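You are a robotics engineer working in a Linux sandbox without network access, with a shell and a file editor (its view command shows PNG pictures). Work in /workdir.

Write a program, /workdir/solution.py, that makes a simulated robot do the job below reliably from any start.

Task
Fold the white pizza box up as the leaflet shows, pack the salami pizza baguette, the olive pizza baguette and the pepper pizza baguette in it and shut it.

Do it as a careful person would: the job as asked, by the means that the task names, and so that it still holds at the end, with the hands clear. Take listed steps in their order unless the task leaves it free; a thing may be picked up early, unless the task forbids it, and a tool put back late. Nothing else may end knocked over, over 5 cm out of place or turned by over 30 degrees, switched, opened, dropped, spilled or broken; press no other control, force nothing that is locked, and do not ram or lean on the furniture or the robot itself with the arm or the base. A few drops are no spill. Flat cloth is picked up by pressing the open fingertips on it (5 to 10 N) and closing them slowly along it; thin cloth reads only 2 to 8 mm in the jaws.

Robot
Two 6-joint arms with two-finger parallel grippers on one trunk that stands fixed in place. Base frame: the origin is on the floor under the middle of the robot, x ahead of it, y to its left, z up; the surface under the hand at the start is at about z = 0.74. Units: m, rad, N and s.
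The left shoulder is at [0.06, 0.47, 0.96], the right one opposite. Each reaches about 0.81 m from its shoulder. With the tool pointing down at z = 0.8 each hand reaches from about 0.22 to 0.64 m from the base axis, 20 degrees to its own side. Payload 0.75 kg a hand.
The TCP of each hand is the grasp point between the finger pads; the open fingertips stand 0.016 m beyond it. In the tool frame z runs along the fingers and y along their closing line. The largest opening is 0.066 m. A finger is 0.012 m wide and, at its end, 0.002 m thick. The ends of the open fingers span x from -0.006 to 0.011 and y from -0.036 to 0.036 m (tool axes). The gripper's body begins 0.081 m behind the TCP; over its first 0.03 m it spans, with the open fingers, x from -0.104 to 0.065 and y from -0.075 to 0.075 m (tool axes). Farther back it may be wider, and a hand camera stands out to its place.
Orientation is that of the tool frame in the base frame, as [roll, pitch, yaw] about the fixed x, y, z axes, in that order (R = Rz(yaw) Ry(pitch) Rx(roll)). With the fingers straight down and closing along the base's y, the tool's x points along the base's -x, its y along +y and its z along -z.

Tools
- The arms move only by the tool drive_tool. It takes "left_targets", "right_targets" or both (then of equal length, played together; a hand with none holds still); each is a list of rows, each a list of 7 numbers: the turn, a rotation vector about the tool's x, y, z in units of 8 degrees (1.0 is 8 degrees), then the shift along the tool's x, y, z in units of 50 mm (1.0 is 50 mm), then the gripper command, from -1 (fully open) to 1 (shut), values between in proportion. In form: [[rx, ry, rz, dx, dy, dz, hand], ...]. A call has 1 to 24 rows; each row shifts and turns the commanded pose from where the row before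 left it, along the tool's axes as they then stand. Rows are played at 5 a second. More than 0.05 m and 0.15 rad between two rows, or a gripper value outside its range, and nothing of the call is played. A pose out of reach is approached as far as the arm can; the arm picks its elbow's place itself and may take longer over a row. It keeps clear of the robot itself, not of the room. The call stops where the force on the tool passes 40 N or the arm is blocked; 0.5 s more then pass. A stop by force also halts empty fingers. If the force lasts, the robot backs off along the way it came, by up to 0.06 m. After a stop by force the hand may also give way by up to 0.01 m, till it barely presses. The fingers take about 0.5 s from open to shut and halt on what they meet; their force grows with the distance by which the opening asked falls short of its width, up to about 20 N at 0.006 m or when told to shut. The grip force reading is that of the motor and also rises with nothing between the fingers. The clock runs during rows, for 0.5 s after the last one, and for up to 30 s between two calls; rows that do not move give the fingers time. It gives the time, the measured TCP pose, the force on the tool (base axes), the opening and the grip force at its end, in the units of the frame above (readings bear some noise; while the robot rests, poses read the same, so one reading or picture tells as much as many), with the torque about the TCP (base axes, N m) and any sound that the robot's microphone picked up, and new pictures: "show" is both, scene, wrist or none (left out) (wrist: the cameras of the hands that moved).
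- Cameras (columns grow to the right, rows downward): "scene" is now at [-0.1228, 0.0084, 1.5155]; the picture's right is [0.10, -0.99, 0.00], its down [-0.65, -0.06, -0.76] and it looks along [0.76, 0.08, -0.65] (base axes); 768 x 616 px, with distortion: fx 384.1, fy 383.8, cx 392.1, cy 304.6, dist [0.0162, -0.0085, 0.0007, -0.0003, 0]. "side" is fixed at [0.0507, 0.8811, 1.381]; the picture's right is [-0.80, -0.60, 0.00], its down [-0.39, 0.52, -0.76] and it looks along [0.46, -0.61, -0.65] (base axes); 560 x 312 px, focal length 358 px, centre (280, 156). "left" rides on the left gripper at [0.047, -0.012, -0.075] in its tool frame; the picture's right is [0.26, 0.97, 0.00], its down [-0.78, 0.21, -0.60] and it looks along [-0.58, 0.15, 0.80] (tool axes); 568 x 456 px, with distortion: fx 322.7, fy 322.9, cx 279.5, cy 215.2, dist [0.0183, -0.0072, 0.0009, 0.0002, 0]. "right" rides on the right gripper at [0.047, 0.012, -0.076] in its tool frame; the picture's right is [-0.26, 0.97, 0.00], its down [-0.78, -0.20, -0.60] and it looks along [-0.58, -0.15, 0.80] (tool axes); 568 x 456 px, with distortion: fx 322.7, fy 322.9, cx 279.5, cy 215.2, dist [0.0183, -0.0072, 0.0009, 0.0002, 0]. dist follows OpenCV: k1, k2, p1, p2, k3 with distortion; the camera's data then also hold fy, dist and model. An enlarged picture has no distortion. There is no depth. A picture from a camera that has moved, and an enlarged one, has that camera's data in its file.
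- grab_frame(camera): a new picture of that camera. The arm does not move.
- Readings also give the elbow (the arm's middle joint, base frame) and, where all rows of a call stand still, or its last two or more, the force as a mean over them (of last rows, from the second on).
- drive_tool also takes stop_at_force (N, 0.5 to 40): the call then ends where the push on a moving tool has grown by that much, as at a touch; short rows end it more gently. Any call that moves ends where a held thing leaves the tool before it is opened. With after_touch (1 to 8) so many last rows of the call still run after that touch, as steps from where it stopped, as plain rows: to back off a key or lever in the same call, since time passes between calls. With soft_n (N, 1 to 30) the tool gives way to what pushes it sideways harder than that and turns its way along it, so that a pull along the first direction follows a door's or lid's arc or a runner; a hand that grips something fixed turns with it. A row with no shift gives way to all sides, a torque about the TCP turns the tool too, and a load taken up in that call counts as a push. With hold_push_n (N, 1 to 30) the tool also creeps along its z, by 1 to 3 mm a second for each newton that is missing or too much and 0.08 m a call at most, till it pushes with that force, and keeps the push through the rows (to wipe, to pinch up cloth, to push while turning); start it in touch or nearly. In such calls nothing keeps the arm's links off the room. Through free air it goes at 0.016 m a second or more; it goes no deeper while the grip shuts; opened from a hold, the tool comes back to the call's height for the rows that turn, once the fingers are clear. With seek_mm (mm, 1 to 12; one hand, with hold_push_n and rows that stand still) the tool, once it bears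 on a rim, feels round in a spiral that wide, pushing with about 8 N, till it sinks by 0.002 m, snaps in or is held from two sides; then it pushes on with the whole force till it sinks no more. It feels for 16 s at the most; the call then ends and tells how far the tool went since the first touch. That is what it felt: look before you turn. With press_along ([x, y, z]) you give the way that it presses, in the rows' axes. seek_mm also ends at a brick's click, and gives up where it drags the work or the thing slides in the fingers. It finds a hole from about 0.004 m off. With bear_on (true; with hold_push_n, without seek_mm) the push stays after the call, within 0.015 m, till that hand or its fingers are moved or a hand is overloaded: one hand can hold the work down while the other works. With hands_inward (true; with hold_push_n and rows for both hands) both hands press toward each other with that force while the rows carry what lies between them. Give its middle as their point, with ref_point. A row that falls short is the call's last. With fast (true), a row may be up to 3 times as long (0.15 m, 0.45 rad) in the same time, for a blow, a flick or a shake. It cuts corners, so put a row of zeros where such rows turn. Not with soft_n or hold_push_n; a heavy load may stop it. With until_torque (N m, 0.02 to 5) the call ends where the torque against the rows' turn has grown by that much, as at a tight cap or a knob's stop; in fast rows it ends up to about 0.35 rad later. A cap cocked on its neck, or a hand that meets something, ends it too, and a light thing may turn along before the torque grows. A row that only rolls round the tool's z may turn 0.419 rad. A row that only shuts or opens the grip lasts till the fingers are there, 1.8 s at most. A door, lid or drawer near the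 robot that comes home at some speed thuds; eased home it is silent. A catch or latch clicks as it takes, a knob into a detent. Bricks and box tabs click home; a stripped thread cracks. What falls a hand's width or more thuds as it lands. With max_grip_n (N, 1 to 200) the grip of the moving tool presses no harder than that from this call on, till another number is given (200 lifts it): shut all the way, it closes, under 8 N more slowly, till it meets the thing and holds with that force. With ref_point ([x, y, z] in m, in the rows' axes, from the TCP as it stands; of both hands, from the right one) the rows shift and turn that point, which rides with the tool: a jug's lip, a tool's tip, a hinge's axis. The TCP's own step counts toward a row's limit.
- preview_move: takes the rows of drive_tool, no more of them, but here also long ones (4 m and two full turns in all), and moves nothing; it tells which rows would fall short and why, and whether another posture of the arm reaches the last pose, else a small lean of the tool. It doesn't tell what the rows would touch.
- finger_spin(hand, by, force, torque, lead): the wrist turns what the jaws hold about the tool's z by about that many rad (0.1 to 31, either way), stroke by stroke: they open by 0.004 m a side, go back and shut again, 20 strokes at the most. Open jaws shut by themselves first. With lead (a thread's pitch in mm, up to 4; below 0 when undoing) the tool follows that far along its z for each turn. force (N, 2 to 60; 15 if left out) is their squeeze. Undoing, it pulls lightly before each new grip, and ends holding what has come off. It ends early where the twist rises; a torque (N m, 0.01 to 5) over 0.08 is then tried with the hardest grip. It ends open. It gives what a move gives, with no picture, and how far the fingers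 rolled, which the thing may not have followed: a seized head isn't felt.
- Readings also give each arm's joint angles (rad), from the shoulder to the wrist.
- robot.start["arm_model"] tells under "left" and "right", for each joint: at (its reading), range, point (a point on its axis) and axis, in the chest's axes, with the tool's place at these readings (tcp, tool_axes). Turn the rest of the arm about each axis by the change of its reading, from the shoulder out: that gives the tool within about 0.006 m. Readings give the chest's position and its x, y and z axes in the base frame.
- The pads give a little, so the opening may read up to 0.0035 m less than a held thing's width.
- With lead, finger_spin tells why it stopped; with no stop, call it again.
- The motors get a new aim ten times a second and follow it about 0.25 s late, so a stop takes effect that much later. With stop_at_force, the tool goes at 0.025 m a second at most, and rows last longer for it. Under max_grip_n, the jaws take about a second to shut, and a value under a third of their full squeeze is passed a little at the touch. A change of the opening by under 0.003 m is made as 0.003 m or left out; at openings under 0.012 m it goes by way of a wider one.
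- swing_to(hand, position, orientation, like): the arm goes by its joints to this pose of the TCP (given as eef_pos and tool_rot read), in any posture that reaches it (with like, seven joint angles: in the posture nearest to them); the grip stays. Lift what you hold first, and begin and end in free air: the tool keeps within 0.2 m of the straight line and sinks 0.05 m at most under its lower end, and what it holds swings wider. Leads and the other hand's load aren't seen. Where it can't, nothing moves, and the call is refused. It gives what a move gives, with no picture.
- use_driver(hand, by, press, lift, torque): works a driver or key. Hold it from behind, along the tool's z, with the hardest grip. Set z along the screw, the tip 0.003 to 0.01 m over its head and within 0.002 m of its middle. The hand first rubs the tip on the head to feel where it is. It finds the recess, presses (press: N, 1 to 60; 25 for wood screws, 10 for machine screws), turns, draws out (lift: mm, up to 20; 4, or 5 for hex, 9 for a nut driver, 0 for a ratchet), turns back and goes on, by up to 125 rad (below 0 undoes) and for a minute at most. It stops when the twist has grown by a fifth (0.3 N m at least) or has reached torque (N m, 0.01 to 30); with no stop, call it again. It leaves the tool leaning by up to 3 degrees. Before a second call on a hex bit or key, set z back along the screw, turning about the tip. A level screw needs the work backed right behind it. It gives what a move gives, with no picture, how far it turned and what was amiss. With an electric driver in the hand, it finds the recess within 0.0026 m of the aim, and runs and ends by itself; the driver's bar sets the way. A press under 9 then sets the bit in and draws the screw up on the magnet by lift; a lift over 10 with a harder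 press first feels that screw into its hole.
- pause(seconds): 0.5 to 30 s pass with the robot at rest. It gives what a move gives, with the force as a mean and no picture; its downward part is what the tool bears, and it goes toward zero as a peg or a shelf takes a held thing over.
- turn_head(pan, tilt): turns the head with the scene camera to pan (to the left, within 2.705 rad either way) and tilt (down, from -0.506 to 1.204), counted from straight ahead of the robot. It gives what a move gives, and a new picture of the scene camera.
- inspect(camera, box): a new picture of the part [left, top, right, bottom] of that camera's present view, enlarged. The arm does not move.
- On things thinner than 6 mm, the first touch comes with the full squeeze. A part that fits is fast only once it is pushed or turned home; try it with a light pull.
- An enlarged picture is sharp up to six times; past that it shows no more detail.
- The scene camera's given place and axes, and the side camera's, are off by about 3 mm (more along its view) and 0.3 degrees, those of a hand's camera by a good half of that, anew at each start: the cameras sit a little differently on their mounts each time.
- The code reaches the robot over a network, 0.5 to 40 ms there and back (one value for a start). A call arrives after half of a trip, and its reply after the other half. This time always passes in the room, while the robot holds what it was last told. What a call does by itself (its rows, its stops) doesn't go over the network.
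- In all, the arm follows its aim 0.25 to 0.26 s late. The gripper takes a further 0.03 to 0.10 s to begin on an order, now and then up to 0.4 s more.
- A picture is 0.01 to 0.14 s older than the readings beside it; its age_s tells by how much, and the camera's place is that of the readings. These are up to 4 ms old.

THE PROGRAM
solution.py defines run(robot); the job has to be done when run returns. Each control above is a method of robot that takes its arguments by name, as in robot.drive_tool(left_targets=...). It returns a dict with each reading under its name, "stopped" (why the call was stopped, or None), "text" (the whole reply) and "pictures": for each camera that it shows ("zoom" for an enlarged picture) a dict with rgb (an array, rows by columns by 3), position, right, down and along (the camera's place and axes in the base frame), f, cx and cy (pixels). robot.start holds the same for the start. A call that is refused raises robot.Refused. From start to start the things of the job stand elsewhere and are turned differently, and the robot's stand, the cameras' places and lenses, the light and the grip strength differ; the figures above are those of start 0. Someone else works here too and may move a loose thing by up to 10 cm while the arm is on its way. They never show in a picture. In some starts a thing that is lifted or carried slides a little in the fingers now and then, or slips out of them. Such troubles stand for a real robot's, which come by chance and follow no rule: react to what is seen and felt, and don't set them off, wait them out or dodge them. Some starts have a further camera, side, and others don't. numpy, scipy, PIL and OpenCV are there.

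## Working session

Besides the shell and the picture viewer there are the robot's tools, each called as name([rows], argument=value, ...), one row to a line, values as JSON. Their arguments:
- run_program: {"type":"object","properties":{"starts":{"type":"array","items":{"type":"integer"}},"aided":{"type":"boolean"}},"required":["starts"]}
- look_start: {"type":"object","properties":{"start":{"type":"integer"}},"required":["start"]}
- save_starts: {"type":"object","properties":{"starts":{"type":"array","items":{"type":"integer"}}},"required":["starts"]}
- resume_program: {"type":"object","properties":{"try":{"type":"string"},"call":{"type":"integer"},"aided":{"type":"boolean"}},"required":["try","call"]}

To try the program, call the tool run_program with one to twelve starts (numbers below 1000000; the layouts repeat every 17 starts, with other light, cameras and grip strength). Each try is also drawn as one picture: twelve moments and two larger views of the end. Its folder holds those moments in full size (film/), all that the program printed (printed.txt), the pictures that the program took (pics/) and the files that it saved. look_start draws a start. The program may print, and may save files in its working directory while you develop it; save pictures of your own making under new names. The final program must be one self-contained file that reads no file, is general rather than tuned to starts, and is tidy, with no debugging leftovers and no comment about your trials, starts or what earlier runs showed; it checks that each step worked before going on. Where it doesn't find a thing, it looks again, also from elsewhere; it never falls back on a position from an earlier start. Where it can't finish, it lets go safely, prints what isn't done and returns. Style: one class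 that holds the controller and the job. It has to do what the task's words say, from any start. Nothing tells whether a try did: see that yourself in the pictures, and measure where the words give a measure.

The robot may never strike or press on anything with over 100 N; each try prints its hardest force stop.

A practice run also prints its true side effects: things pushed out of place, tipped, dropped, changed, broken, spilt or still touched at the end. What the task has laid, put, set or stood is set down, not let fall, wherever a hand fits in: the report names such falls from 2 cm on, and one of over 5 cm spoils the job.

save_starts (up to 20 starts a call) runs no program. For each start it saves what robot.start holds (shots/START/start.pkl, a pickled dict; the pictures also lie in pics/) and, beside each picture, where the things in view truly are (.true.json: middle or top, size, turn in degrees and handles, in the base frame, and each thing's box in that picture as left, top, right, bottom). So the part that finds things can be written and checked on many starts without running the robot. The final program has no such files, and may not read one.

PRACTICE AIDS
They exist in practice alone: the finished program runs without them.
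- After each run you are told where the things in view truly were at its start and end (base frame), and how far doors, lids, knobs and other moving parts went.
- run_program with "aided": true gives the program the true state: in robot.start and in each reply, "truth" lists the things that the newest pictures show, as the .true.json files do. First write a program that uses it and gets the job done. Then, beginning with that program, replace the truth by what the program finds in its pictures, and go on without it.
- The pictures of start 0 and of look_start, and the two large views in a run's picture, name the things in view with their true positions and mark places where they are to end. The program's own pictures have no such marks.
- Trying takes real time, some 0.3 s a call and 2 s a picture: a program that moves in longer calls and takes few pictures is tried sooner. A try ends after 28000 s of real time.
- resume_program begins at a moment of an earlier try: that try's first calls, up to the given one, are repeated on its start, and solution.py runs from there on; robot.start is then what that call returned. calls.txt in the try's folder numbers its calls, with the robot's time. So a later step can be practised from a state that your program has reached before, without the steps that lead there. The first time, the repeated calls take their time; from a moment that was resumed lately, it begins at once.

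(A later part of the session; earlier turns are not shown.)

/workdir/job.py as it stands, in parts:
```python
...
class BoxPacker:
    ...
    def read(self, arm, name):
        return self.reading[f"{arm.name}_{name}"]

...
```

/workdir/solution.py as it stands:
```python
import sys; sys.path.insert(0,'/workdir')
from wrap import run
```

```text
truly, at the end (base frame, m): white pizza box middle [0.42, 0.23, 0.741], turned -2.0 degrees; salami pizza baguette middle [0.484, 0.227, 0.753], turned 89.0 degrees; white pizza box inside top [0.421, 0.232, 0.743], turned -2.0 degrees; olive pizza baguette middle [0.355, 0.231, 0.753], turned 89.0 degrees; pepper pizza baguette middle [0.421, 0.221, 0.753], turned 88.0 degrees; white pizza box left back ear middle [0.345, 0.335, 0.766], turned to 93.4 degrees (shut 90.0, open 0.0); white pizza box back wall middle [0.424, 0.337, 0.766], turned to 90.6 degrees (shut 90.0, open 0.0)
truly, parts that move: white pizza box left side turns from 90 (shut) to 0 (open) degrees: 0 at the start, 0 to 141.4 on the way, 89.4 at the end; white pizza box left back ear turns from 90 (shut) to 0 (open) degrees: 0 at the start, -11.8 to 150.8 on the way, 93.4 at the end; white pizza box back wall turns from 90 (shut) to 0 (open) degrees: -0 at the start, -1.6 to 90.6 on the way, 90.6 at the end; white pizza box left front ear turns from 90 (shut) to 0 (open) degrees: -0 at the start, -11.5 to 151.8 on the way, 89.6 at the end; white pizza box front wall turns from 90 (shut) to 0 (open) degrees: -0 at the start, -0.6 to 90.7 on the way, 89.5 at the end; white pizza box wall top turns from 90 (shut) to 0 (open) degrees: -0 at the start, -0.1 to 97.5 on the way, 83.2 at the end; white pizza box right side turns from 90 (shut) to 0 (open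) degrees: 0 at the start, 0 to 143.4 on the way, 89.4 at the end; white pizza box inner wall turns from 90 (shut) to 0 (open) degrees: 0 at the start, 0 to 110.9 on the way, 95.9 at the end
Trying to fold the flap in: the box can't be made out.
Trying to pack the pepper baguette: the held thing left the tool.
The box is folded, packed and shut.

start 181: the program ran to its end; ended at 1621 s after 693 calls; force stops 0; side effects: none; picture: runs/086_start181/film.png
truly, at the start (base frame, m): white pizza box middle [0.463, 0.219, 0.741], turned -2.0 degrees; salami pizza baguette middle [0.573, -0.129, 0.754], turned 90.0 degrees; white pizza box inside top [0.463, 0.221, 0.743], turned -2.0 degrees; olive pizza baguette middle [0.493, -0.123, 0.754], turned 88.0 degrees; pepper pizza baguette middle [0.413, -0.117, 0.754], turned 86.0 degrees; baking tray middle [0.493, -0.123, 0.746], turned 88.0 degrees; white pizza box inner wall middle [0.457, 0.032, 0.741], turned to 0.0 degrees (shut 90.0, open 0.0); white pizza box left front ear middle [0.328, 0.091, 0.741], turned to -0.0 degrees (shut 90.0, open 0.0); white pizza box wall top middle [0.458, 0.06, 0.741], turned to -0.0 degrees (shut 90.0, open 0.0); white pizza box front wall middle [0.459, 0.088, 0.741], turned to -0.0 degrees (shut 90.0, open 0.0); white pizza box left side middle [0.332, 0.224, 0.741], turned to 0.0 degrees (shut 90.0, open 0.0); white pizza box left back ear middle [0.337, 0.354, 0.741], turned to 0.0 degrees (shut 90.0, open 0.0); white pizza box back wall middle [0.468, 0.35, 0.741], turned to -0.0 degrees (shut 90.0, open 0.0); white pizza box right front ear middle [0.589, 0.082, 0.741], turned to -0.0 degrees (shut 90.0, open 0.0); blue t-shirt middle [0.49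, -0.395, 0.779], its own corners (two of the hem, then the upper outer ends) [[0.409, -0.39, 0.746], [0.485, -0.372, 0.745], [0.506, -0.493, 0.745], [0.429, -0.322, 0.747]], the middle of its top edge [0.582, -0.448, 0.746], 17% lying open; white tub middle [0.481, -0.405, 0.777], turned -90.0 degrees
truly, at the end (base frame, m): white pizza box middle [0.42, 0.171, 0.741], turned -2.0 degrees; salami pizza baguette middle [0.486, 0.169, 0.753], turned 88.0 degrees; white pizza box inside top [0.421, 0.173, 0.743], turned -2.0 degrees; olive pizza baguette middle [0.356, 0.166, 0.753], turned 88.0 degrees; pepper pizza baguette middle [0.421, 0.168, 0.753], turned 88.0 degrees; blue t-shirt middle [0.49, -0.395, 0.779], its own corners (two of the hem, then the upper outer ends) [[0.409, -0.39, 0.746], [0.485, -0.372, 0.745], [0.506, -0.493, 0.745], [0.429, -0.322, 0.747]], the middle of its top edge [0.582, -0.448, 0.746], 17% lying open; white tub middle [0.481, -0.405, 0.777], turned -90.0 degrees; green shorts middle [0.477, 0.867, 0.777], its own corners (two of the hem, then the upper outer ends) [[0.425, 0.876, 0.745], [0.43, 0.759, 0.745], [0.538, 0.744, 0.747], [0.565, 0.894, 0.747]], the middle of its top edge [0.493, 0.789, 0.745], 18% lying open; red tub middle [0.476, 0.858, 0.777], turned -90.0 degrees; white pizza box left back ear middle [0.344, 0.276, 0.766], turned to 90.8 degrees (shut 90.0, open 0.0)
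truly, parts that move: white pizza box inner wall turns from 90 (shut) to 0 (open) degrees: 0 at the start, 0 to 109.6 on the way, 87.7 at the end; white pizza box left front ear turns from 90 (shut) to 0 (open) degrees: -0 at the start, -12.3 to 145.2 on the way, 89.6 at the end; white pizza box wall top turns from 90 (shut) to 0 (open) degrees: -0 at the start, -0.2 to 97.4 on the way, 91.5 at the end; white pizza box front wall turns from 90 (shut) to 0 (open) degrees: -0 at the start, -1.4 to 90.6 on the way, 89.4 at the end; white pizza box left side turns from 90 (shut) to 0 (open) degrees: 0 at the start, 0 to 141.7 on the way, 89.4 at the end; white pizza box left back ear turns from 90 (shut) to 0 (open) degrees: 0 at the start, -12.6 to 150 on the way, 90.8 at the end; white pizza box back wall turns from 90 (shut) to 0 (open) degrees: -0 at the start, -0.6 to 90.5 on the way, 90.5 at the end; white pizza box right front ear turns from 90 (shut) to 0 (open) degrees: -0 at the start, -17.4 to 129 on the way, 89.6 at the end
Trying to pack the salami baguette: the held thing left the tool.
The box is folded, packed and shut.
```

```bash
cd /workdir && cp job_ctx17.py solution.py; awk '$1>=0' runs/086_start170/log.txt | grep -n "" | sed -n '/== 10 let go/,$p' | head -90 | cut -c1-250
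```

```text
484: 454  1271  == 10 let go of the box
485: 454  1271  release_box
486: 454  1271   let_go right
487: 455  1272      . r 3 at [-109.2  -47.7   31. ] off [0.2 5.2 5.9] 0.5° w 25.9/26 F [-1.  0. 10.] max_grip_n
488: 456  1273      . r 3 at [-110.6 -109.9   68.6] off [-2.7 -2.2 -7.6] 1.3° w 26.0/26 F [ 5. 10. -6.] 
489: 458  1281     . r 34 at [-133.4 -771.   315. ] off [-2.3 -1.5  2.8] 0.4° w 29.0/30 F [-0. -1.  3.] 
490: 459  1281   LOOK ok 0.78 (0.2s) box [434. 160.] 3.6 err [-5.1  7.9] 0.6 |NS 74/? FS 89/? NB 94/? FB 90/? NF 94/? FF 98/? FW 86/? WT 87/? IW 89/? BW 32/? LID 20/22 NW 85/86 FWi 87/86 FL 84/84 
491: 460  1282  CHECKPOINT 11 call 460
492: 460  1282  == 11 pack the salami baguette
493: 460  1282  pack salami
494: 461  1282   LOOK ok 0.78 (0.2s) box [434. 160.] 3.6 err [-5.4  7.6] 0.6 |NS 74/? FS 89/? NB 93/? FB 89/? NF 94/? FF 97/? FW 87/? WT 87/? IW 89/? BW 32/? LID 20/22 NW 85/86 FWi 86/86 FL 84/84 
495: 462  1282   FOOD pepper [631. -94.] 88 err [-1.  8.] -1 | olive [549. -94.] 92 err [-3.  6.] 1 | salami [469. -92.] 92 err [-3.  7.] -1 | tray [550. -94.] 2
496: 462  1282   arrange
497: 462  1282    fetch_box [415. 244.]
498: 462  1282     take left [-113.  -50.   26.] 0.028
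499: 462  1282      approach left [-113.  -50.   26.]
500: 464  1293         . l 40 at [-127.8  -32.4   77.5] off [-1.5 -1.2  1.4] 0.2° w 27.0/28 F [-2.  2.  3.] 
501: 465  1293       LOOK FAIL 0.73 (0.2s) box [434. 160.] 3.6 err [-5.2  7.8] 0.3 |NS 74/90!! FS 89/89 NB 93/89 FB 89/88 NF 94/90 FF 97/90!! FW 87/89 WT 87/91 IW 89/88 BW 32/30 LID 20/? NW 85/86 FWi 86/? FL 84/? 
502: 466  1293       LOOK ok 0.76 (0.8s) box [434. 160.] 3.6 err [-5.1  8.2] 0.4 |NS 73/90!! FS 89/89 NB 95/89 FB 90/88 NF 95/90 FF 94/90 FW 86/89 WT 87/91 IW 89/88 BW 32/30 LID 20/? NW 84/86 FWi 87/? FL 83/? 
503: 467  1293       HAND left FAIL 0.03 (1.1s) tip moved [0. 0. 0.] joints [ 0.6  0.2  0.1 -3.4  2.2  1.9] base [3.  2.4 1.9]
504: 468  1296         . l 1 at [-128.5  -32.1   75.2] off [-2.1 -0.9 -0.9] 0.3° w 27.0/28 F [-1.  2.  3.] 
505: 469  1298         . l 5 at [-106.1  -61.6   49.6] off [  7.  -11.6  23.4] 3.2° w 27.5/28 F [-10.  13.  25.] 
506: 470  1298         . l 1 at [-106.   -62.2   49.2] off [  7.  -12.2  23.1] 3.4° w 27.4/28 F [-9.  9. 36.] 
507: 471  1299         . l 1 at [-106.2  -62.1   48.9] off [  6.9 -12.1  22.7] 3.4° w 27.8/28 F [-6.  4. 35.] 
508: 472  1300         text: stopped in row 1 (left hand): the force on the tool passed its limit at 45 N (the readings are from after the stop); the commanded pose is now the measured one ['stopped in row 1 (left hand): the force on the tool passed 
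509: 472  1300         . l 1 at [-105.7  -61.5   50. ] off [0. 0. 0.] 0.0° w 27.3/28 F [-2.  5.  6.] 
510: 472  1300  MISS the arm was stopped: stopped in row 1 (left hand): the force on the tool passed its limit at 45 N (the readings are from after the stop); the commanded pose is now the measured one < play < play < set_jaws < arrive < approach < t
511: 472  1300  back_off
512: 474  1302     . l 3 at [-106.6  -61.6   49.8] off [-1.   0.  -0.3] 0.3° w 45.2/45 F [-2.  1. -0.] max_grip_n
513: 475  1304     . l 6 at [-126.6  -34.8  110. ] off [-1.8 -0.3 -1.7] 0.5° w 45.2/45 F [ 5. -8. -4.] 
514: 477  1313     . l 39 at [-104.7  456.9  313.6] off [-0.4 -0.6  2.6] 0.3° w 45.2/45 F [-6. -4. -6.] 
515: 477  1313   find_box
516: 479  1314    LOOK ok 0.82 (5.2s) box [448. 145.] 4.7 err [-4.   9.1] 0.7 |NS 60/? FS 90/? NB 96/? FB 91/? NF 82/? FF 93/? FW 86/? WT 96/? IW 97/? BW 31/? LID 21/22 NW 83/86 FWi 88/86 FL 83/84 
517: 480  1314    LOOK ok 0.80 (0.2s) box [447. 144.] 4.6 err [-4.8  8.1] 0.6 |NS 60/? FS 89/? NB 95/? FB 90/? NF 82/? FF 93/? FW 86/? WT 97/? IW 97/? BW 31/? LID 21/22 NW 85/86 FWi 86/86 FL 84/84 
518: 480  1314  pack salami
519: 481  1314   LOOK ok 0.80 (0.2s) box [447. 144.] 4.7 err [-4.8  8.1] 0.7 |NS 61/? FS 89/? NB 94/? FB 89/? NF 82/? FF 93/? FW 87/? WT 96/? IW 96/? BW 31/? LID 20/22 NW 85/86 FWi 86/86 FL 84/84 
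520: 482  1314   FOOD pepper [631. -94.] 88 err [-1.  8.] -1 | olive [549. -92.] 92 err [-3.  8.] 1 | salami [469. -92.] 92 err [-3.  7.] -1 | tray [551. -93.] 2
521: 482  1314   arrange
522: 482  1314    fetch_box [415. 255.]
523: 482  1314     take left [-119.  -50.   24.] 0.028
524: 482  1314      approach left [-119.  -50.   24.]
525: 485  1335         . l 42 at [-145.   -32.3   69.3] off [-1.7 -1.1 -0. ] 0.6° w 27.2/28 F [-1.  0.  2.] 
526: 486  1335       LOOK ok 0.78 (0.2s) box [447. 144.] 4.7 err [-4.9  8. ] 0.4 |NS 57/92!! FS 89/89 NB 94/89 FB 89/88 NF 82/90!! FF 93/90 FW 87/89 WT 96/91 IW 96/89!! BW 31/30 LID 20/? NW 87/86 FWi 86/? FL 84/? 
527: 487  1335       HAND left FAIL 0.10 (1.3s) tip moved [0. 0. 0.] joints [ 0.6  0.2  0.1 -3.4  2.2  1.9] base [3.1 2.4 1.9]
528: 488  1337         . l 1 at [-144.7  -30.8   68. ] off [-1.4  0.4 -1.3] 0.6° w 27.2/28 F [0. 2. 2.] 
529: 489  1339         . l 5 at [-118.7  -52.3   25.2] off [-0.  -2.3  1.3] 0.5° w 27.2/28 F [-4.  5.  5.] 
530: 490  1339         . l 1 at [-117.5  -51.5   25. ] off [ 1.2 -1.5  1. ] 0.5° w 27.2/28 F [ 0. -1.  2.] 
531: 491  1340         . l 1 at [-118.2  -49.8   23.7] off [ 0.4  0.2 -0.2] 0.1° w 27.2/28 F [1. 0. 2.] 
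532: 491  1340      pinch left
533: 492  1342         . l 5 at [-118.8  -47.8   22.3] off [-0.1  2.2 -1.6] 0.6° w 0.0/0 F [-1.  1.  3.] 
534: 492  1342  MISS the left hand doesn't hold the card < check_pinch < pinch < take < fetch_box < move_box < arrange < pack
535: 492  1342  back_off
536: 493  1344     . l 3 at [-118.7  -47.    21.7] off [-0.   3.  -2.2] 0.8° w 18.0/18 F [-0.  2.  2.] max_grip_n
537: 494  1345     . l 6 at [-150.4  -25.6   79.1] off [-0.5  0.5 -2.6] 0.7° w 18.0/18 F [ 4. -8. -5.] 
538: 497  1359     . l 42 at [-107.9  475.5  312.3] off [-0.3 -0.9  1.4] 0.2° w 30.0/30 F [-6. -3. -6.] 
539: 497  1359   find_box
540: 499  1360    LOOK ok 0.76 (5.2s) box [450. 146.] 5.4 err [-4.3  8.9] 0.4 |NS 56/? FS 89/? NB 96/? FB 91/? NF 81/? FF 92/? FW 86/? WT 96/? IW 98/? BW 33/? LID 19/22 NW 83/86 FWi 88/86 FL 83/84 
541: 500  1360    LOOK ok 0.89 (0.2s) box [450. 145.] 5.4 err [-4.5  8.2] 0.4 |NS 56/? FS 88/? NB 95/? FB 90/? NF 81/? FF 94/? FW 86/? WT 96/? IW 98/? BW 33/? LID 19/22 NW 84/86 FWi 87/86 FL 83/84 
542: 500  1360  pack salami
543: 501  1360   LOOK ok 0.88 (0.1s) box [450. 145.] 5.4 err [-4.3  8.2] 0.4 |NS 56/? FS 89/? NB 95/? FB 90/? NF 82/? FF 93/? FW 86/? WT 95/? IW 97/? BW 32/? LID 20/22 NW 85/86 FWi 87/86 FL 84/84 
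544: 502  1360   FOOD pepper [631. -93.] 88 err [-1.  9.] -1 | olive [549. -93.] 92 err [-3.  7.] 1 | salami [469. -93.] 92 err [-3.  6.] -1 | tray [550. -94.] 2
545: 502  1360   arrange
546: 502  1360    fetch_box [415. 254.]
547: 502  1360     take left [-121.  -50.   23.] 0.028
548: 502  1360      approach left [-121.  -50.   23.]
549: 505  1380         . l 42 at [-150.8  -31.7   66. ] off [-1.8 -0.5  0.1] 0.4° w 27.0/28 F [0. 2. 3.] 
550: 506  1380       LOOK ok 0.79 (0.2s) box [450. 145.] 5.3 err [-4.5  8. ] 0.4 |NS 56/92!! FS 89/89 NB 94/89 FB 90/88 NF 82/90!! FF 93/90 FW 87/89 WT 96/91 IW 98/89!! BW 31/30 LID 21/? NW 85/86 FWi 85/? FL 84/? 
551: 507  1380       HAND left FAIL 0.48 (1.3s) tip moved [0. 0. 0.] joints [ 0.6  0.2  0.1 -3.4  2.3  1.9] base [3.1 2.5 1.9]
552: 508  1383         . l 1 at [-151.5  -31.5   65. ] off [-2.4 -0.3 -0.9] 0.4° w 27.0/28 F [1. 2. 4.] 
553: 509  1384         . l 5 at [-120.9  -51.8   24. ] off [-0.3 -1.8  1.2] 0.4° w 27.0/28 F [-5.  6.  5.] 
554: 510  1385         . l 1 at [-120.2  -50.4   23.3] off [ 0.4 -0.4  0.5] 0.2° w 27.0/28 F [ 0. -0.  2.] 
555: 510  1385      pinch left
556: 511  1387         . l 5 at [-119.2  -49.4   22.6] off [ 1.4  0.6 -0.2] 0.3° w 0.0/0 F [ 1. -1.  3.] 
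557: 511  1387  MISS the left hand doesn't hold the card < check_pinch < pinch < take < fetch_box < move_box < arrange < pack
558: 511  1387  back_off
559: 512  1388     . l 3 at [-120.   -48.    21.9] off [ 0.6  2.  -0.9] 0.5° w 18.0/18 F [-1. -0.  2.] max_grip_n
560: 513  1390     . l 6 at [-156.1  -27.2   76.2] off [ 0.7 -1.2 -1.5] 0.3° w 18.0/18 F [ 3. -6. -6.] 
561: 516  1403     . l 42 at [-104.9  476.   314.1] off [ 0.  -1.   3.1] 0.3° w 30.0/30 F [-6. -5. -5.] 
562: 516  1403   find_box
563: 518  1404    LOOK ok 0.76 (5.2s) box [450. 146.] 5.4 err [-5.1  9.3] 0.4 |NS 56/? FS 89/? NB 104/? FB 91/? NF 81/? FF 92/? FW 86/? WT 96/? IW 100/? BW 33/? LID 19/22 NW 83/86 FWi 88/86 FL 83/84 
564: 519  1404    LOOK ok 0.87 (0.2s) box [450. 145.] 5.4 err [-5.1  8.4] 0.4 |NS 56/? FS 88/? NB 104/? FB 90/? NF 81/? FF 93/? FW 86/? WT 95/? IW 99/? BW 32/? LID 19/22 NW 84/86 FWi 87/86 FL 84/84 
565: 519  1404  pack salami
566: 520  1404   LOOK ok 0.87 (0.2s) box [450. 145.] 5.4 err [-5.   8.4] 0.4 |NS 55/? FS 88/? NB 104/? FB 90/? NF 82/? FF 93/? FW 86/? WT 95/? IW 99/? BW 32/? LID 20/22 NW 85/86 FWi 86/86 FL 84/84 
567: 521  1404   FOOD pepper [631. -93.] 88 err [-1.  9.] -1 | olive [549. -93.] 92 err [-3.  7.] 1 | salami [469. -93.] 92 err [-3.  6.] -1 | tray [551. -93.] 2
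568: 521  1404   arrange
569: 521  1404    fetch_box [415. 255.]
570: 521  1404     take left [-121.  -50.   23.] 0.028
571: 521  1404      approach left [-121.  -50.   23.]
572: 524  1425         . l 42 at [-151.1  -30.1   66.8] off [-1.9  1.1  1. ] 0.6° w 27.0/28 F [-0.  2.  2.] 
573: 525  1425       LOOK ok 0.77 (0.2s) box [450. 145.] 5.4 err [-4.7  7.9] 0.3 |NS 56/92!! FS 89/89 NB 103/89!! FB 89/88 NF 82/90!! FF 93/90 FW 87/89 WT 95/91 IW 99/89!! BW 31/30 LID 20/? NW 85/86 FWi 86/? FL 84/? 
```

```bash
cd /workdir && cat src/d_fold.py | sed -n '/def holding_grip/,/def raise_lid/p'; grep -n "def " src/d_fold.py
```

```text
    def holding_grip(self):
        return self.grip_on("near side", (-0.133, -0.045), 47, {"near side": 90})

    def can_hold(self, place):
        """Whether the right hand gets at the box in this place and stays clear of the platform."""
        offset = vec(*(place - self.state[BOX[:2]]), 0) @ self.box_frame()[1] + HOLD_DOWN + (0, 0.008, 0)
        q = self.solve(self.right, *moved(self.holding_grip(), offset)[:2])
        return within(q, JOINT_RANGE) and arm_frames("right", q)[0][0] > PLATFORM_FRONT + HAND_ROOM

    def hold_box(self, place, slack=0.012):
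        """Pinch the near wall with the right hand, bring the box to a place and hold it down."""
        arm = self.right
        if not self.holds(arm):
            if not self.can_hold(self.state[BOX[:2]]):
                self.fetch_box(self.lid_place())
            self.take(arm, self.holding_grip(), 0.027)
            self.shift(arm, HOLD_DOWN)
        self.look()
        if not self.stands_at(place, slack):
            self.shift(arm, -HOLD_DOWN)
            self.carry(place, [arm], [self.hand(arm)])
            self.shift(arm, HOLD_DOWN)
            self.look()

    def release_box(self):
        if self.holds(self.right):
            self.let_go(self.right, back=0.075)
            self.clear_view(self.right, {})

    def lid_place(self):
        return max(0.41, self.edge + 0.09), np.clip(0.17, self.free[0] + 0.125, self.free[1] - 0.33)

    def flap_grip(self, x, back, lid, flap):
        return self.grip_on("flap", (x, 0.3755), -68, {"back wall": back, "lid": lid, "flap": flap})

    def raise_lid(self):
3:    def on_panel(self, panel, spot, angles=None):
8:    def grip_on(self, panel, spot, way, angles=None, flipped=True):
13:    def take(self, arm, pose, opening=0.034):
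17:    def crease(self, arm, pose, start, peak, rest, seconds):
24:    def stands_at(self, place, slack):
27:    def folding_place(self, least=0.402, inset=0.08):
33:    def wall_spot(self):
37:    def way_to_edge(self):
42:    def drag_blank(self):
50:    def tip_blank(self):
55:        def pose(rise):
75:    def at_foot(self, side, y, lean, width, opening, lift=0.0):
81:    def raise_side(self, side):
107:    def roll_wall(self, side, y, first):
119:    def crease_wall(self, side, y):
123:        def bent(angle, out=0.134):
144:    def near_wall_grip(self, angle):
148:    def fetch_box(self, place):
155:    def restore_blank(self):
160:    def fold_back_ear(self, side):
163:        def pose(angle):
171:    def fold_front_ear(self, side):
175:        def pose(angle, lift=0.0, off=0.009):
189:    def open_ears(self):
193:    def fold_ears(self):
206:    def front_fold(self):
209:    def raise_front(self):
215:        def pushing(rise, fold, out=0.092, off=0.005):
252:    def lock_front(self):
256:    def tuck_front(self):
262:        def pose(fold, lift=0.0, gap=0.004):
291:    def front_is_locked(self):
296:    def holding_grip(self):
299:    def can_hold(self, place):
305:    def hold_box(self, place, slack=0.012):
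320:    def release_box(self):
325:    def lid_place(self):
328:    def flap_grip(self, x, back, lid, flap):
331:    def raise_lid(self):
336:        def under(rise, opening=0.045):
369:    def lid_slope(self):
372:    def hold_open_box(self):
376:    def lid_toward(self, share, *goals):
381:    def fold_wing(self, side):
385:        def pose(angle):
395:    def fold_flap(self):
399:        def pose(angle):
```

```bash
cd /workdir && sed -n '1,50p;144,160p;252,296p;331,406p' src/d_fold.py; grep -n "LOOK\|==\|HAND" runs/086_start170/log.txt | sed -n '/== 5 /,/== 11/p' | cut -c1-215 | head -50
```

```text
    # ---- Holding and bending card ----

    def on_panel(self, panel, spot, angles=None):
        """Where a spot (x, y, z) of the flat drawing is at these hinge angles, and the panel's turn."""
        turn, shift = panel_frames({**self.angles(), **(angles or {})})[panel]
        return shift + turn @ spot, turn

    def grip_on(self, panel, spot, way, angles=None, flipped=True):
        """The pose that pinches a panel. Spot and the fingers' heading are those of the flat drawing."""
        point, turn = self.on_panel(panel, vec(*spot, 0), angles)
        return point, turn @ Rz(way) @ LEVEL @ Rz(180 * flipped), 0.0

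    def take(self, arm, pose, opening=0.034):
        self.approach(arm, (*pose[:2], opening))
        self.pinch(arm)

    def crease(self, arm, pose, start, peak, rest, seconds):
        """Bend a pinched panel far past its place, let the crease set, and ease it back."""
        self.follow(arm, [pose(angle) for angle in steps(start, peak, 4)])
        self.wait(seconds)
        self.check_pinch(arm)
        self.follow(arm, [pose(angle) for angle in steps(peak, rest, 4)])

    def stands_at(self, place, slack):
        return np.hypot(*(self.state[BOX[:2]] - place)) < slack and abs(self.state[BOX[3]]) < 5 * slack

    def folding_place(self, least=0.402, inset=0.08):
        """A place at the table's edge that both arms reach, with room for the flat blank."""
        return max(least, self.edge + inset), np.clip(0.2, self.free[0] + 0.23, self.free[1] - 0.41)

    # ---- Leaflet, step 2: the side walls ----

    def wall_spot(self):
        """Where along a side wall the left hand works, so that its wrist stays well bent."""
        return np.clip(0.25 - self.state[BOX[1]], -0.075, 0.06)

    def way_to_edge(self):
        """How far the blank has to slide for its near wall to overhang the table's edge."""
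        x, y = self.folding_place(0.426, 0.133)
        return vec(x - 0.1065 - self.to_room((-0.1065, self.wall_spot(), 0))[0], y - self.state[BOX[1]], 0)

    def drag_blank(self):
        arm, point = self.left, vec(-0.02, 0.085, 0.011)
        self.approach(arm, (point, self.facing(arm, point, 0), 0.06))
        way = self.way_to_edge()
        self.drag(arm, way, 8)
        self.state[BOX[:3]] += way
        self.clear_view(arm, {})

    def tip_blank(self):
    def near_wall_grip(self, angle):
        y = -0.05 if self.front_is_locked() else 0.035
        return self.grip_on("near side", (-0.132, y), -20, {"near side": angle})

    def fetch_box(self, place):
        pose = self.near_wall_grip(self.angle("near side") + 1)
        self.take(self.left, pose, 0.028)
        self.carry(place, [self.left], [pose])
        self.let_go(self.left)
        self.clear_view(self.left, {})

    def restore_blank(self):
        """Bring the half-folded blank back to where it is worked on, if it has strayed."""
        if not self.stands_at(self.folding_place(), 0.025):
            self.fetch_box(self.folding_place())

    def fold_back_ear(self, side):
    def lock_front(self):
        self.raise_front()
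        self.tuck_front()

    def tuck_front(self):
        """The left hand straddles the front, squeezes the inner wall down and rocks it till the tabs click."""
        (left, right), x = self.arms, 0.045
        pitch = next((pitch for pitch in range(0, 30, 3)
                      if self.reaches(left, vec(x, -0.108, 0.01), Rx(3) @ Ry(-pitch) @ DOWN)), 30)

        def pose(fold, lift=0.0, gap=0.004):
            point = self.on_panel("inner wall", vec(x, -0.2036, -0.0025), front_angles(90, fold))[0]
            return by_finger(1, point + (0, 0, lift), Rx(-3) @ Ry(-pitch) @ DOWN, point[1] + 0.108 + gap)

        self.approach(left, pose(105, 0.025, 0.011), pose(105, 0.06, 0.011))
        self.follow(left, [pose(105, 0, 0.011)] + [pose(fold) for fold in (110, 114, 118)], stride=0.008)
        aside = vec(-0.085, -0.125, 0.085), self.hand(right)[1], 0.006
        self.follow(right, [aside, self.backed(right, aside, 0.06)])
        self.heard = ""
        self.follow(left, [pose(fold, -0.003) for fold in steps(118, 136, 5)], may_stop=True)
        self.check_place(left, 0.018, "the fingers have landed on the front wall")
        self.wait(20)
        self.follow(left, [pose(fold, -0.004, 0.002) for fold in (*steps(136, 160, 5), 160, 160)], may_stop=True)
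        self.wait(20)
        self.follow(left, [(*pose(fold, 0, 0)[:2], 0.0) for fold in (165, 170, 175, 180, 180, 180)]
                    + [(*pose(180, lift, 0)[:2], 0.0) for lift in (0.002, 0.004, 0.006, 0.008, 0.008)],
                    may_stop=True)
        for swing in range(10, 19):
            for tool in (Rx(roll) @ Ry(-pitch) @ DOWN for roll in (-swing, 3)):
                point = by_finger(-1, vec(x, -0.108, 0.013), tool, self.width(left))[0]
                self.follow(left, [(point, tool, 0.0)] * 3, stride=0.002, may_stop=True)
            if self.heard.count("click") >= 2:
                break
        self.expect(front_angles(90, 180) if "click" in self.heard else front_angles(50, 115))
        self.follow(left, [(vec(x, -0.116, 0.018), Ry(-pitch) @ DOWN, OPEN)], stride=0.003, may_stop=True)
        self.let_go(left, OPEN, 0.07)
        self.park(left)
        self.clear_view(right, {})

    def front_is_locked(self):
        return self.angle("front wall") > 82 and self.front_fold() > 150

    # ---- Steps 7 and 8: the lid, its wings and its flap ----

    def holding_grip(self):
    def raise_lid(self):
        """Slip a finger under the flap while the blank is rolled, pinch it and draw the lid up."""
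        left, right = self.arms
        x, start = -0.04, self.angle("back wall")

        def under(rise, opening=0.045):
            edge = self.on_panel("flap", vec(x, 0.3995, 0), {"back wall": 0.55 * rise, "lid": 0.45 * rise, "flap": 0})
            tool = Rx(-45 - rise / 3) @ Ry(-22) @ DOWN
            return (*by_finger(1, edge[0], tool, max(opening, CARD), 0.022)[:2], opening)

        if start + self.angle("lid") < 12:
            place = self.lid_place()
            self.hold_box((place[0], np.clip(self.free[1] - 0.6, self.free[0] + 0.125, place[1])))
            beside, beneath = (by_finger(1, vec(x, *at), under(0)[1], 0.045) for at in ((0.41, 0.015), (0.381, 0.006)))
            self.approach(left, moved(beside, (0, 0.008, 0.025)), moved(beside, (0, -0.01, 0.08)))
            held, pivot = self.hand(right), vec(0.13, 0, 0)
            rolled = [(pivot + Ry(roll) @ (held[0] - HOLD_DOWN - pivot), Ry(roll) @ held[1], 0.0)
                      for roll in range(0, 16, 3)]
            self.follow(right, rolled[1:])
            self.follow(left, [beside, beneath], stride=0.008)
            self.follow(right, rolled[-2::-1] + [held])
            self.follow(left, [under(rise) for rise in steps(3, 30, 3)]
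                        + [under(30, opening) for opening in (0.037, 0.029, 0.021, 0.013, 0, 0, 0)])
            self.check_pinch(left)
            start = 16.5
        else:
            self.hold_box(self.lid_place())
            self.take(left, self.flap_grip(x, start, self.angle("lid"), self.angle("flap")), 0.04)
        backs = steps(start, 90, 2.5)
        poses = [self.flap_grip(x, back, 13.5 + back / 8, 0) for back in backs]
        self.carry(self.lid_place(), self.arms, [poses, self.hand(right)], steps(0, 1, 1 / len(backs)))
        self.follow(left, [self.flap_grip(x, 90, lid, 0) for lid in (27, 30, 33)])
        self.wait(20)
        self.check_pinch(left)
        self.follow(left, [self.flap_grip(x, back, 0.4 * back, 0) for back in steps(85, 50, 5)])
        self.let_go(left, 0.04, 0.05)
        self.clear_view(left, {"back wall": 42, "lid": 20, "flap": 0})

    def lid_slope(self):
        return self.angle("back wall") + self.angle("lid")

    def hold_open_box(self):
        self.attempt("raise the lid", lambda: self.lid_slope() > 45, self.raise_lid)
        self.hold_box(self.lid_place())

    def lid_toward(self, share, *goals):
        """The lid's two hinge angles, this share of the way to a slope that suits the wrist."""
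        return {hinge: np.interp(share, (0, 1), (self.angle(hinge), goal))
                for hinge, goal in zip(("back wall", "lid"), goals)}

    def fold_wing(self, side):
        wing, sense = f"{side} wing", SIDES[side]
        self.hold_open_box()

        def pose(angle):
            slant, share = (28, 0) if side == "near" else (np.clip(angle / 4, 0, 28), angle / 60 - 1)
            return self.grip_on(wing, (sense * 0.1255, 0.3215), -90 - sense * slant,
                                {wing: angle, **self.lid_toward(share, 43, 16)})

        self.take(self.left, pose(self.angle(wing)), 0.04)
        self.crease(self.left, pose, self.angle(wing), 151, 95, 50)
        self.let_go(self.left, 0.024, 0.075)
        self.clear_view(self.left, {wing: 84, **{name: self.angle(name) for name in ("back wall", "lid", "flap")}})

    def fold_flap(self):
        self.hold_open_box()
        start = self.angle("flap")

        def pose(angle):
            return self.flap_grip(0.02, *self.lid_toward((angle - start) / 50, 42, 13).values(), angle)

        self.take(self.left, pose(start), 0.04)
        self.crease(self.left, pose, start, 145, 95, 40)
        self.let_go(self.left, 0.03, 0.05)
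        self.clear_view(self.left, {"back wall": 42, "lid": 16, "flap": 83})

281: 259   683  == 5 lock the front wall
287: 262   689      LOOK ok 0.92 (0.2s) box [422. 250.] 0.2 err [-3.7  7.5] 0.3 |NS 84/84 FS 86/86 NB 86/85 FB 84/84 NF 89/90 FF 80/81 
288: 263   689      HAND left FAIL 0.45 (1.2s) tip moved [0. 0. 0.] joints [ 0.7  0.3  0.  -3.4  2.4  2. ] base [3.8 3.  1.5]
297: 271   703     LOOK ok 0.91 (0.2s) box [422. 249.] -0.3 err [-4.2  7.5] 0.2 |NS 84/84 FS 86/85 NB 86/85 FB 84/84 NF 89/90 FF 80/81 
298: 272   703     HAND right ok 0.90 (1.3s) tip moved [ 0.3  0.5 -0.3] joints [-0.9 -0.1 -0.   4.3 -1.9 -1.4] base [-5.1 -2.8  0.9]
315: 290   769    LOOK FAIL 0.69 (1.2s) box [420. 190.] 0.0 err [-15.4   6.2] -2.3 |NS 90/88 FS 90/88 NB 86/85 FB 84/84 NF 90/90 FF 90/89 FW 87/86 WT 90/80!! IW 25/40!! unseen ['NS', 'NF', 'FW', 'FF', 'FS']
316: 291   769    LOOK ok 0.82 (1.7s) box [439. 193.] 3.0 err [3.4 9. ] 0.7 |NS 77/88!! FS 90/88 NB 90/85 FB 83/84 NF 90/90 FF 90/89 FW 83/86 WT 95/81!! IW 27/40!! FL -3/? 
320: 295   779    LOOK FAIL 0.46 (0.2s) box [439. 193.] 3.0 err [3.8 9.2] 0.7 |NS 77/88!! FS 90/88 NB 90/85 FB 83/84 NF 90/89 FF 90/89 FW 83/86 WT 95/82!! IW 27/40!! FL -3/? 
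321: 296   779    LOOK ok 0.57 (0.7s) box [442. 193.] 3.0 err [6.7 9.6] 0.7 |NS 73/88!! FS 90/88 NB 91/85 FB 81/84 NF 90/89 FF 90/89 FW 83/86 WT 95/82!! IW 27/40!! FWi 4/? 
322: 297   779    HAND left FAIL 0.45 (1.1s) tip moved [0. 0. 0.] joints [ 0.7  0.3  0.  -3.4  2.4  2. ] base [3.7 3.  1.6]
344: 326   864   LOOK ok 0.76 (1.0s) box [424. 194.] 2.8 err [-3.9  7.3] -0.2 |NS 73/? FS 89/? NB 90/85 FB 84/? NF 94/? FF 95/? FW 87/? WT 88/? IW 89/? 
346: 327   866  == 6 raise the lid
352: 330   874      LOOK FAIL 0.69 (0.2s) box [424. 194.] 2.8 err [-3.6  7.3] 0.1 |NS 73/89!! FS 89/89 NB 90/85 FB 84/84 NF 94/90 FF 95/90 FW 87/90 WT 88/80!! IW 89/99!! 
353: 331   874      LOOK ok 0.71 (0.6s) box [424. 193.] 2.9 err [-4.   6.4] 0.2 |NS 71/89!! FS 89/89 NB 90/85 FB 84/84 NF 94/90 FF 96/90 FW 88/90 WT 88/80!! IW 89/99!! 
354: 332   874      HAND right FAIL 0.48 (1.1s) tip moved [0. 0. 0.] joints [-0.9 -0.1  0.   4.3 -1.9 -1.4] base [-5.2 -2.8  1. ]
363: 340   883    LOOK ok 0.79 (0.1s) box [430. 189.] -1.4 err [-3.9  7.3] 0.2 |NS 73/90!! FS 88/89 NB 91/85 FB 84/84 NF 94/90 FF 96/90 FW 87/89 WT 88/86 IW 89/93 
368: 344   887    LOOK ok 0.79 (0.2s) box [425. 141.] 1.6 err [-3.6  7.4] 0.3 |NS 72/90!! FS 88/89 NB 92/85!! FB 84/84 NF 94/90 FF 94/90 FW 86/89 WT 88/86 IW 89/93 
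371: 346   891    LOOK ok 0.80 (0.1s) box [427. 142.] 1.5 err [-2.9  7.8] 0.1 |NS 72/90!! FS 88/? NB 91/85 FB 85/? NF 94/90 FF 93/90 FW 86/89 WT 88/86 IW 89/93 
372: 347   891    HAND left ok 0.88 (1.0s) tip moved [ 0.2 -0.1  0. ] joints [ 0.7  0.2  0.1 -3.4  2.3  2. ] base [3.9 3.  1.7]
391: 367   944   LOOK ok 0.77 (1.3s) box [434. 169.] 1.1 err [-2.5  7.2] 0.6 |NS 71/91!! FS 88/89 NB 93/89 FB 89/88 NF 94/90 FF 95/90 FW 87/89 WT 88/89 IW 89/90 BW 35/32 LID 19/? NW -7/? 
393: 368   947  == 7 fold the near wing in
397: 369   947    LOOK ok 0.76 (0.2s) box [434. 169.] 1.0 err [-2.7  7.3] 0.5 |NS 71/91!! FS 88/89 NB 93/89 FB 89/88 NF 94/90 FF 95/90 FW 87/89 WT 88/89 IW 89/90 BW 35/32 LID 19/? NW -7/? 
401: 371   951     LOOK ok 0.77 (0.2s) box [434. 169.] 1.0 err [-2.7  7.3] 0.6 |NS 71/91!! FS 88/? NB 93/89 FB 89/? NF 94/90 FF 95/90 FW 87/89 WT 88/89 IW 89/90 BW 35/32 LID 20/23 NW -6/0 
402: 372   951     HAND left ok 0.76 (1.2s) tip moved [-0.5 -0.2  0.2] joints [ 0.6  0.2  0.1 -3.4  2.3  1.9] base [3.3 2.4 1.8]
415: 390  1029   LOOK ok 0.82 (1.8s) box [433. 170.] 0.8 err [-4.2  7.2] 0.6 |NS 72/90!! FS 88/89 NB 93/89 FB 89/88 NF 94/90 FF 96/90 FW 87/89 WT 87/89 IW 89/90 BW 31/30 LID 22/? NW 85/? FL -11/-14 
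417: 391  1032  == 8 fold the far wing in
421: 392  1032    LOOK ok 0.82 (0.2s) box [433. 170.] 0.8 err [-4.4  7.1] 0.5 |NS 72/90!! FS 88/89 NB 93/89 FB 89/88 NF 94/90 FF 96/90 FW 87/89 WT 87/89 IW 89/90 BW 31/30 LID 22/? NW 85/? FL -12/-14 
425: 394  1037     LOOK ok 0.84 (0.2s) box [433. 170.] 0.8 err [-4.5  7.2] 0.6 |NS 73/90!! FS 88/? NB 93/89 FB 89/? NF 94/90 FF 96/90 FW 87/89 WT 87/89 IW 89/90 BW 31/30 LID 22/23 NW 85/? FL -12/-14 
426: 395  1037     HAND left FAIL 0.68 (1.2s) tip moved [0. 0. 0.] joints [ 0.6  0.2  0.1 -3.4  2.3  1.9] base [3.2 2.4 1.9]
438: 412  1114   LOOK ok 0.75 (1.6s) box [432. 170.] 0.7 err [-4.7  7.8] 0.7 |NS 73/90!! FS 86/89 NB 93/89 FB 90/88 NF 94/90 FF 98/90!! FW 86/89 WT 87/91 IW 89/89 BW 33/31 LID 15/? NW 83/? FWi 81/? FL -9/-14 
442: 413  1114    LOOK ok 0.76 (0.2s) box [432. 170.] 0.6 err [-4.4  7.8] 0.6 |NS 73/90!! FS 87/89 NB 93/89 FB 89/88 NF 94/90 FF 97/90!! FW 87/89 WT 88/91 IW 89/89 BW 33/31 LID 15/? NW 83/? FWi 81/? FL -9/-14 
446: 415  1120     LOOK ok 0.76 (0.2s) box [431. 170.] 0.6 err [-5.7  7.5] 0.5 |NS 73/90!! FS 85/? NB 93/89 FB 89/? NF 94/90 FF 99/90!! FW 87/89 WT 88/91 IW 89/89 BW 33/31 LID 15/18 NW 85/? FWi 79/84 FL -10/-14 
447: 416  1120     HAND left FAIL 0.34 (1.2s) tip moved [0. 0. 0.] joints [ 0.6  0.2  0.1 -3.4  2.2  1.9] base [3.1 2.4 1.9]
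459: 432  1192   LOOK ok 0.80 (1.7s) box [431. 171.] 0.9 err [-5.4  7.5] 0.5 |NS 74/90!! FS 87/89 NB 93/89 FB 89/88 NF 94/90 FF 97/90!! FW 87/89 WT 87/91 IW 89/89 BW 34/32 LID 14/? NW 84/? FWi 85/? FL -13/-14 
461: 433  1195  == 9 fold the flap in
465: 434  1195    LOOK ok 0.82 (0.2s) box [431. 171.] 0.9 err [-5.2  7.3] 0.4 |NS 73/90!! FS 87/89 NB 93/89 FB 89/88 NF 94/90 FF 96/90 FW 87/89 WT 87/91 IW 89/89 BW 34/32 LID 14/? NW 84/? FWi 85/? FL -13/-14 
469: 436  1199     LOOK ok 0.83 (0.2s) box [431. 171.] 0.9 err [-4.8  7.5] 0.4 |NS 73/90!! FS 87/? NB 93/89 FB 89/? NF 94/90 FF 95/90 FW 87/89 WT 87/91 IW 89/89 BW 34/32 LID 14/16 NW 84/86 FWi 85/? FL -13/-14 
470: 437  1199     HAND left FAIL 0.66 (1.2s) tip moved [0. 0. 0.] joints [ 0.6  0.2  0.1 -3.4  2.2  1.9] base [3.1 2.4 1.9]
482: 453  1268   LOOK ok 0.79 (1.5s) box [431. 173.] 1.3 err [-4.8  8.3] 0.5 |NS 74/90!! FS 89/89 NB 94/89 FB 90/88 NF 94/90 FF 98/90!! FW 87/89 WT 88/91 IW 89/88 BW 32/30 LID 21/? NW 84/? FWi 86/? FL 84/84 
484: 454  1271  == 10 let go of the box
490: 459  1281   LOOK ok 0.78 (0.2s) box [434. 160.] 3.6 err [-5.1  7.9] 0.6 |NS 74/? FS 89/? NB 94/? FB 90/? NF 94/? FF 98/? FW 86/? WT 87/? IW 89/? BW 32/? LID 20/22 NW 85/86 FWi 87/86 FL 84/84 
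492: 460  1282  == 11 pack the salami baguette
```

```bash
cd /workdir && cat > /tmp/st.py <<'EOF'
import glob,re,numpy as np,collections
T=collections.defaultdict(list)
for f in sorted(glob.glob('runs/0[678]*/log.txt')):
    L=open(f).read().split('\n');on=False;E=collections.defaultdict(list);shares=[];hf=[0,0]
    for l in L:
        if re.search(r'== (6|7|8|9|1\d) ',l): on=True
        if not on: continue
        if 'HAND' in l: hf['FAIL' in l]+=1
        if 'LOOK ok' in l:
            shares.append(float(re.search(r'ok ([\d.]+)',l)[1]))
            for h,a,b in re.findall(r'(\w+) (-?\d+)/(-?\d+|\?)',l):
                if h in('NS','FS','NF','FF','FW','WT','IW','NB','FB'):
                    E[h].append(int(a))
                    if b!='?': T[h].append(int(b))
    if E and int(f[5:8])>=76:
        w={h:int(np.median(E[h])) for h in('NS','FS','NF','FF','FW') if abs(np.median(E[h])-89.5)>4}
        print(f[5:-8],'share %.2f'%np.median(shares),'hand ok/fail',hf,w)
for h,v in T.items(): print(h,np.percentile(v,[0,1,10,50,90,99,100]))
EOF
python3 /tmp/st.py
```

```text
077_start74 share 0.90 hand ok/fail [3, 6] {'FF': 95}
077_start75 share 0.90 hand ok/fail [3, 7] {'NS': 85, 'NF': 94, 'FF': 95}
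077_start76 share 0.93 hand ok/fail [4, 6] {'NF': 94, 'FF': 95}
077_start77 share 0.91 hand ok/fail [3, 6] {'FF': 95}
077_start78 share 0.85 hand ok/fail [4, 5] {'NF': 96, 'FF': 97}
077_start79 share 0.89 hand ok/fail [2, 7] {'NF': 94, 'FF': 95}
077_start80 share 0.86 hand ok/fail [4, 5] {'FF': 80}
077_start81 share 0.80 hand ok/fail [2, 7] {'NS': 74, 'NF': 94, 'FF': 95}
077_start82 share 0.88 hand ok/fail [4, 5] {'FF': 95}
077_start83 share 0.89 hand ok/fail [6, 8] {'NF': 95, 'FF': 95}
077_start84 share 0.87 hand ok/fail [3, 6] {'NF': 94, 'FF': 96}
077_start85 share 0.89 hand ok/fail [6, 8] {'NF': 94, 'FF': 95}
078_start100 share 0.82 hand ok/fail [2, 6] {'NF': 95, 'FF': 96}
078_start86 share 0.89 hand ok/fail [4, 5] {'NF': 95, 'FF': 95}
078_start87 share 0.89 hand ok/fail [3, 6] {'NF': 95, 'FF': 95}
078_start88 share 0.87 hand ok/fail [5, 4] {'NF': 95, 'FF': 95}
078_start89 share 0.84 hand ok/fail [3, 6] {'FF': 95}
078_start90 share 0.85 hand ok/fail [4, 3] {'NF': 95, 'FF': 95}
078_start91 share 0.86 hand ok/fail [2, 7] {'NF': 94, 'FF': 95}
078_start92 share 0.89 hand ok/fail [3, 7] {'NF': 95, 'FF': 95}
078_start93 share 0.89 hand ok/fail [5, 4] {'FF': 95}
078_start94 share 0.89 hand ok/fail [5, 4] {'NF': 94, 'FF': 95}
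078_start95 share 0.88 hand ok/fail [3, 6] {'FF': 96}
078_start96 share 0.87 hand ok/fail [3, 6] {'NF': 94, 'FF': 95}
085_start123 share 0.87 hand ok/fail [2, 8] {'NF': 94, 'FF': 95}
085_start154 share 0.85 hand ok/fail [2, 7] {'FF': 95}
085_start155 share 0.87 hand ok/fail [2, 9] {'NS': 63, 'FF': 96}
085_start158 share 0.82 hand ok/fail [3, 3] {'NF': 117, 'FF': 84}
085_start159 share 0.88 hand ok/fail [3, 7] {'NF': 94, 'FF': 95}
085_start161 share 0.88 hand ok/fail [3, 11] {'NF': 95, 'FF': 95}
085_start162 share 0.87 hand ok/fail [5, 6] {'NF': 95, 'FF': 95}
085_start163 share 0.84 hand ok/fail [3, 6] {'FF': 96}
085_start164 share 0.84 hand ok/fail [2, 5] {'NF': 95, 'FF': 95}
085_start166 share 0.88 hand ok/fail [4, 7] {'NF': 95, 'FF': 95}
085_start167 share 0.82 hand ok/fail [4, 6] {'NF': 98, 'FF': 95}
085_start500003 share 0.89 hand ok/fail [3, 6] {'NF': 94, 'FF': 95}
086_start170 share 0.79 hand ok/fail [4, 8] {'NS': 60, 'NF': 82}
086_start171 share 0.87 hand ok/fail [4, 5] {'NF': 95, 'FF': 95}
086_start172 share 0.89 hand ok/fail [2, 5] {'NF': 94, 'FF': 95}
086_start173 share 0.85 hand ok/fail [2, 8] {'NF': 96, 'FF': 81}
086_start174 share 0.78 hand ok/fail [3, 6] {'NF': 95, 'FF': 94}
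086_start175 share 0.86 hand ok/fail [6, 3] {'NF': 95, 'FF': 95}
086_start176 share 0.87 hand ok/fail [2, 4] {'NF': 94, 'FF': 95}
086_start177 share 0.86 hand ok/fail [6, 4] {'NF': 95, 'FF': 95}
086_start178 share 0.89 hand ok/fail [4, 3] {'FF': 95}
086_start179 share 0.91 hand ok/fail [2, 4] {'NF': 95, 'FF': 94}
086_start180 share 0.76 hand ok/fail [1, 9] {'FF': 96}
086_start181 share 0.89 hand ok/fail [4, 5] {'NF': 95, 'FF': 95}
NS [83. 89. 89. 90. 91. 92. 92.]
FS [85. 89. 89. 89. 89. 90. 90.]
NB [83. 84. 85. 89. 90. 90. 93.]
FB [83. 84. 85. 88. 90. 90. 90.]
NF [86. 90. 90. 90. 90. 90. 90.]
FF [85. 90. 90. 90. 90. 90. 90.]
FW [36. 89. 89. 89. 90. 90. 90.]
WT [56. 79. 81. 86. 91. 92. 94.]
IW [ 18.  87.  88.  93.  98. 100. 100.]
```

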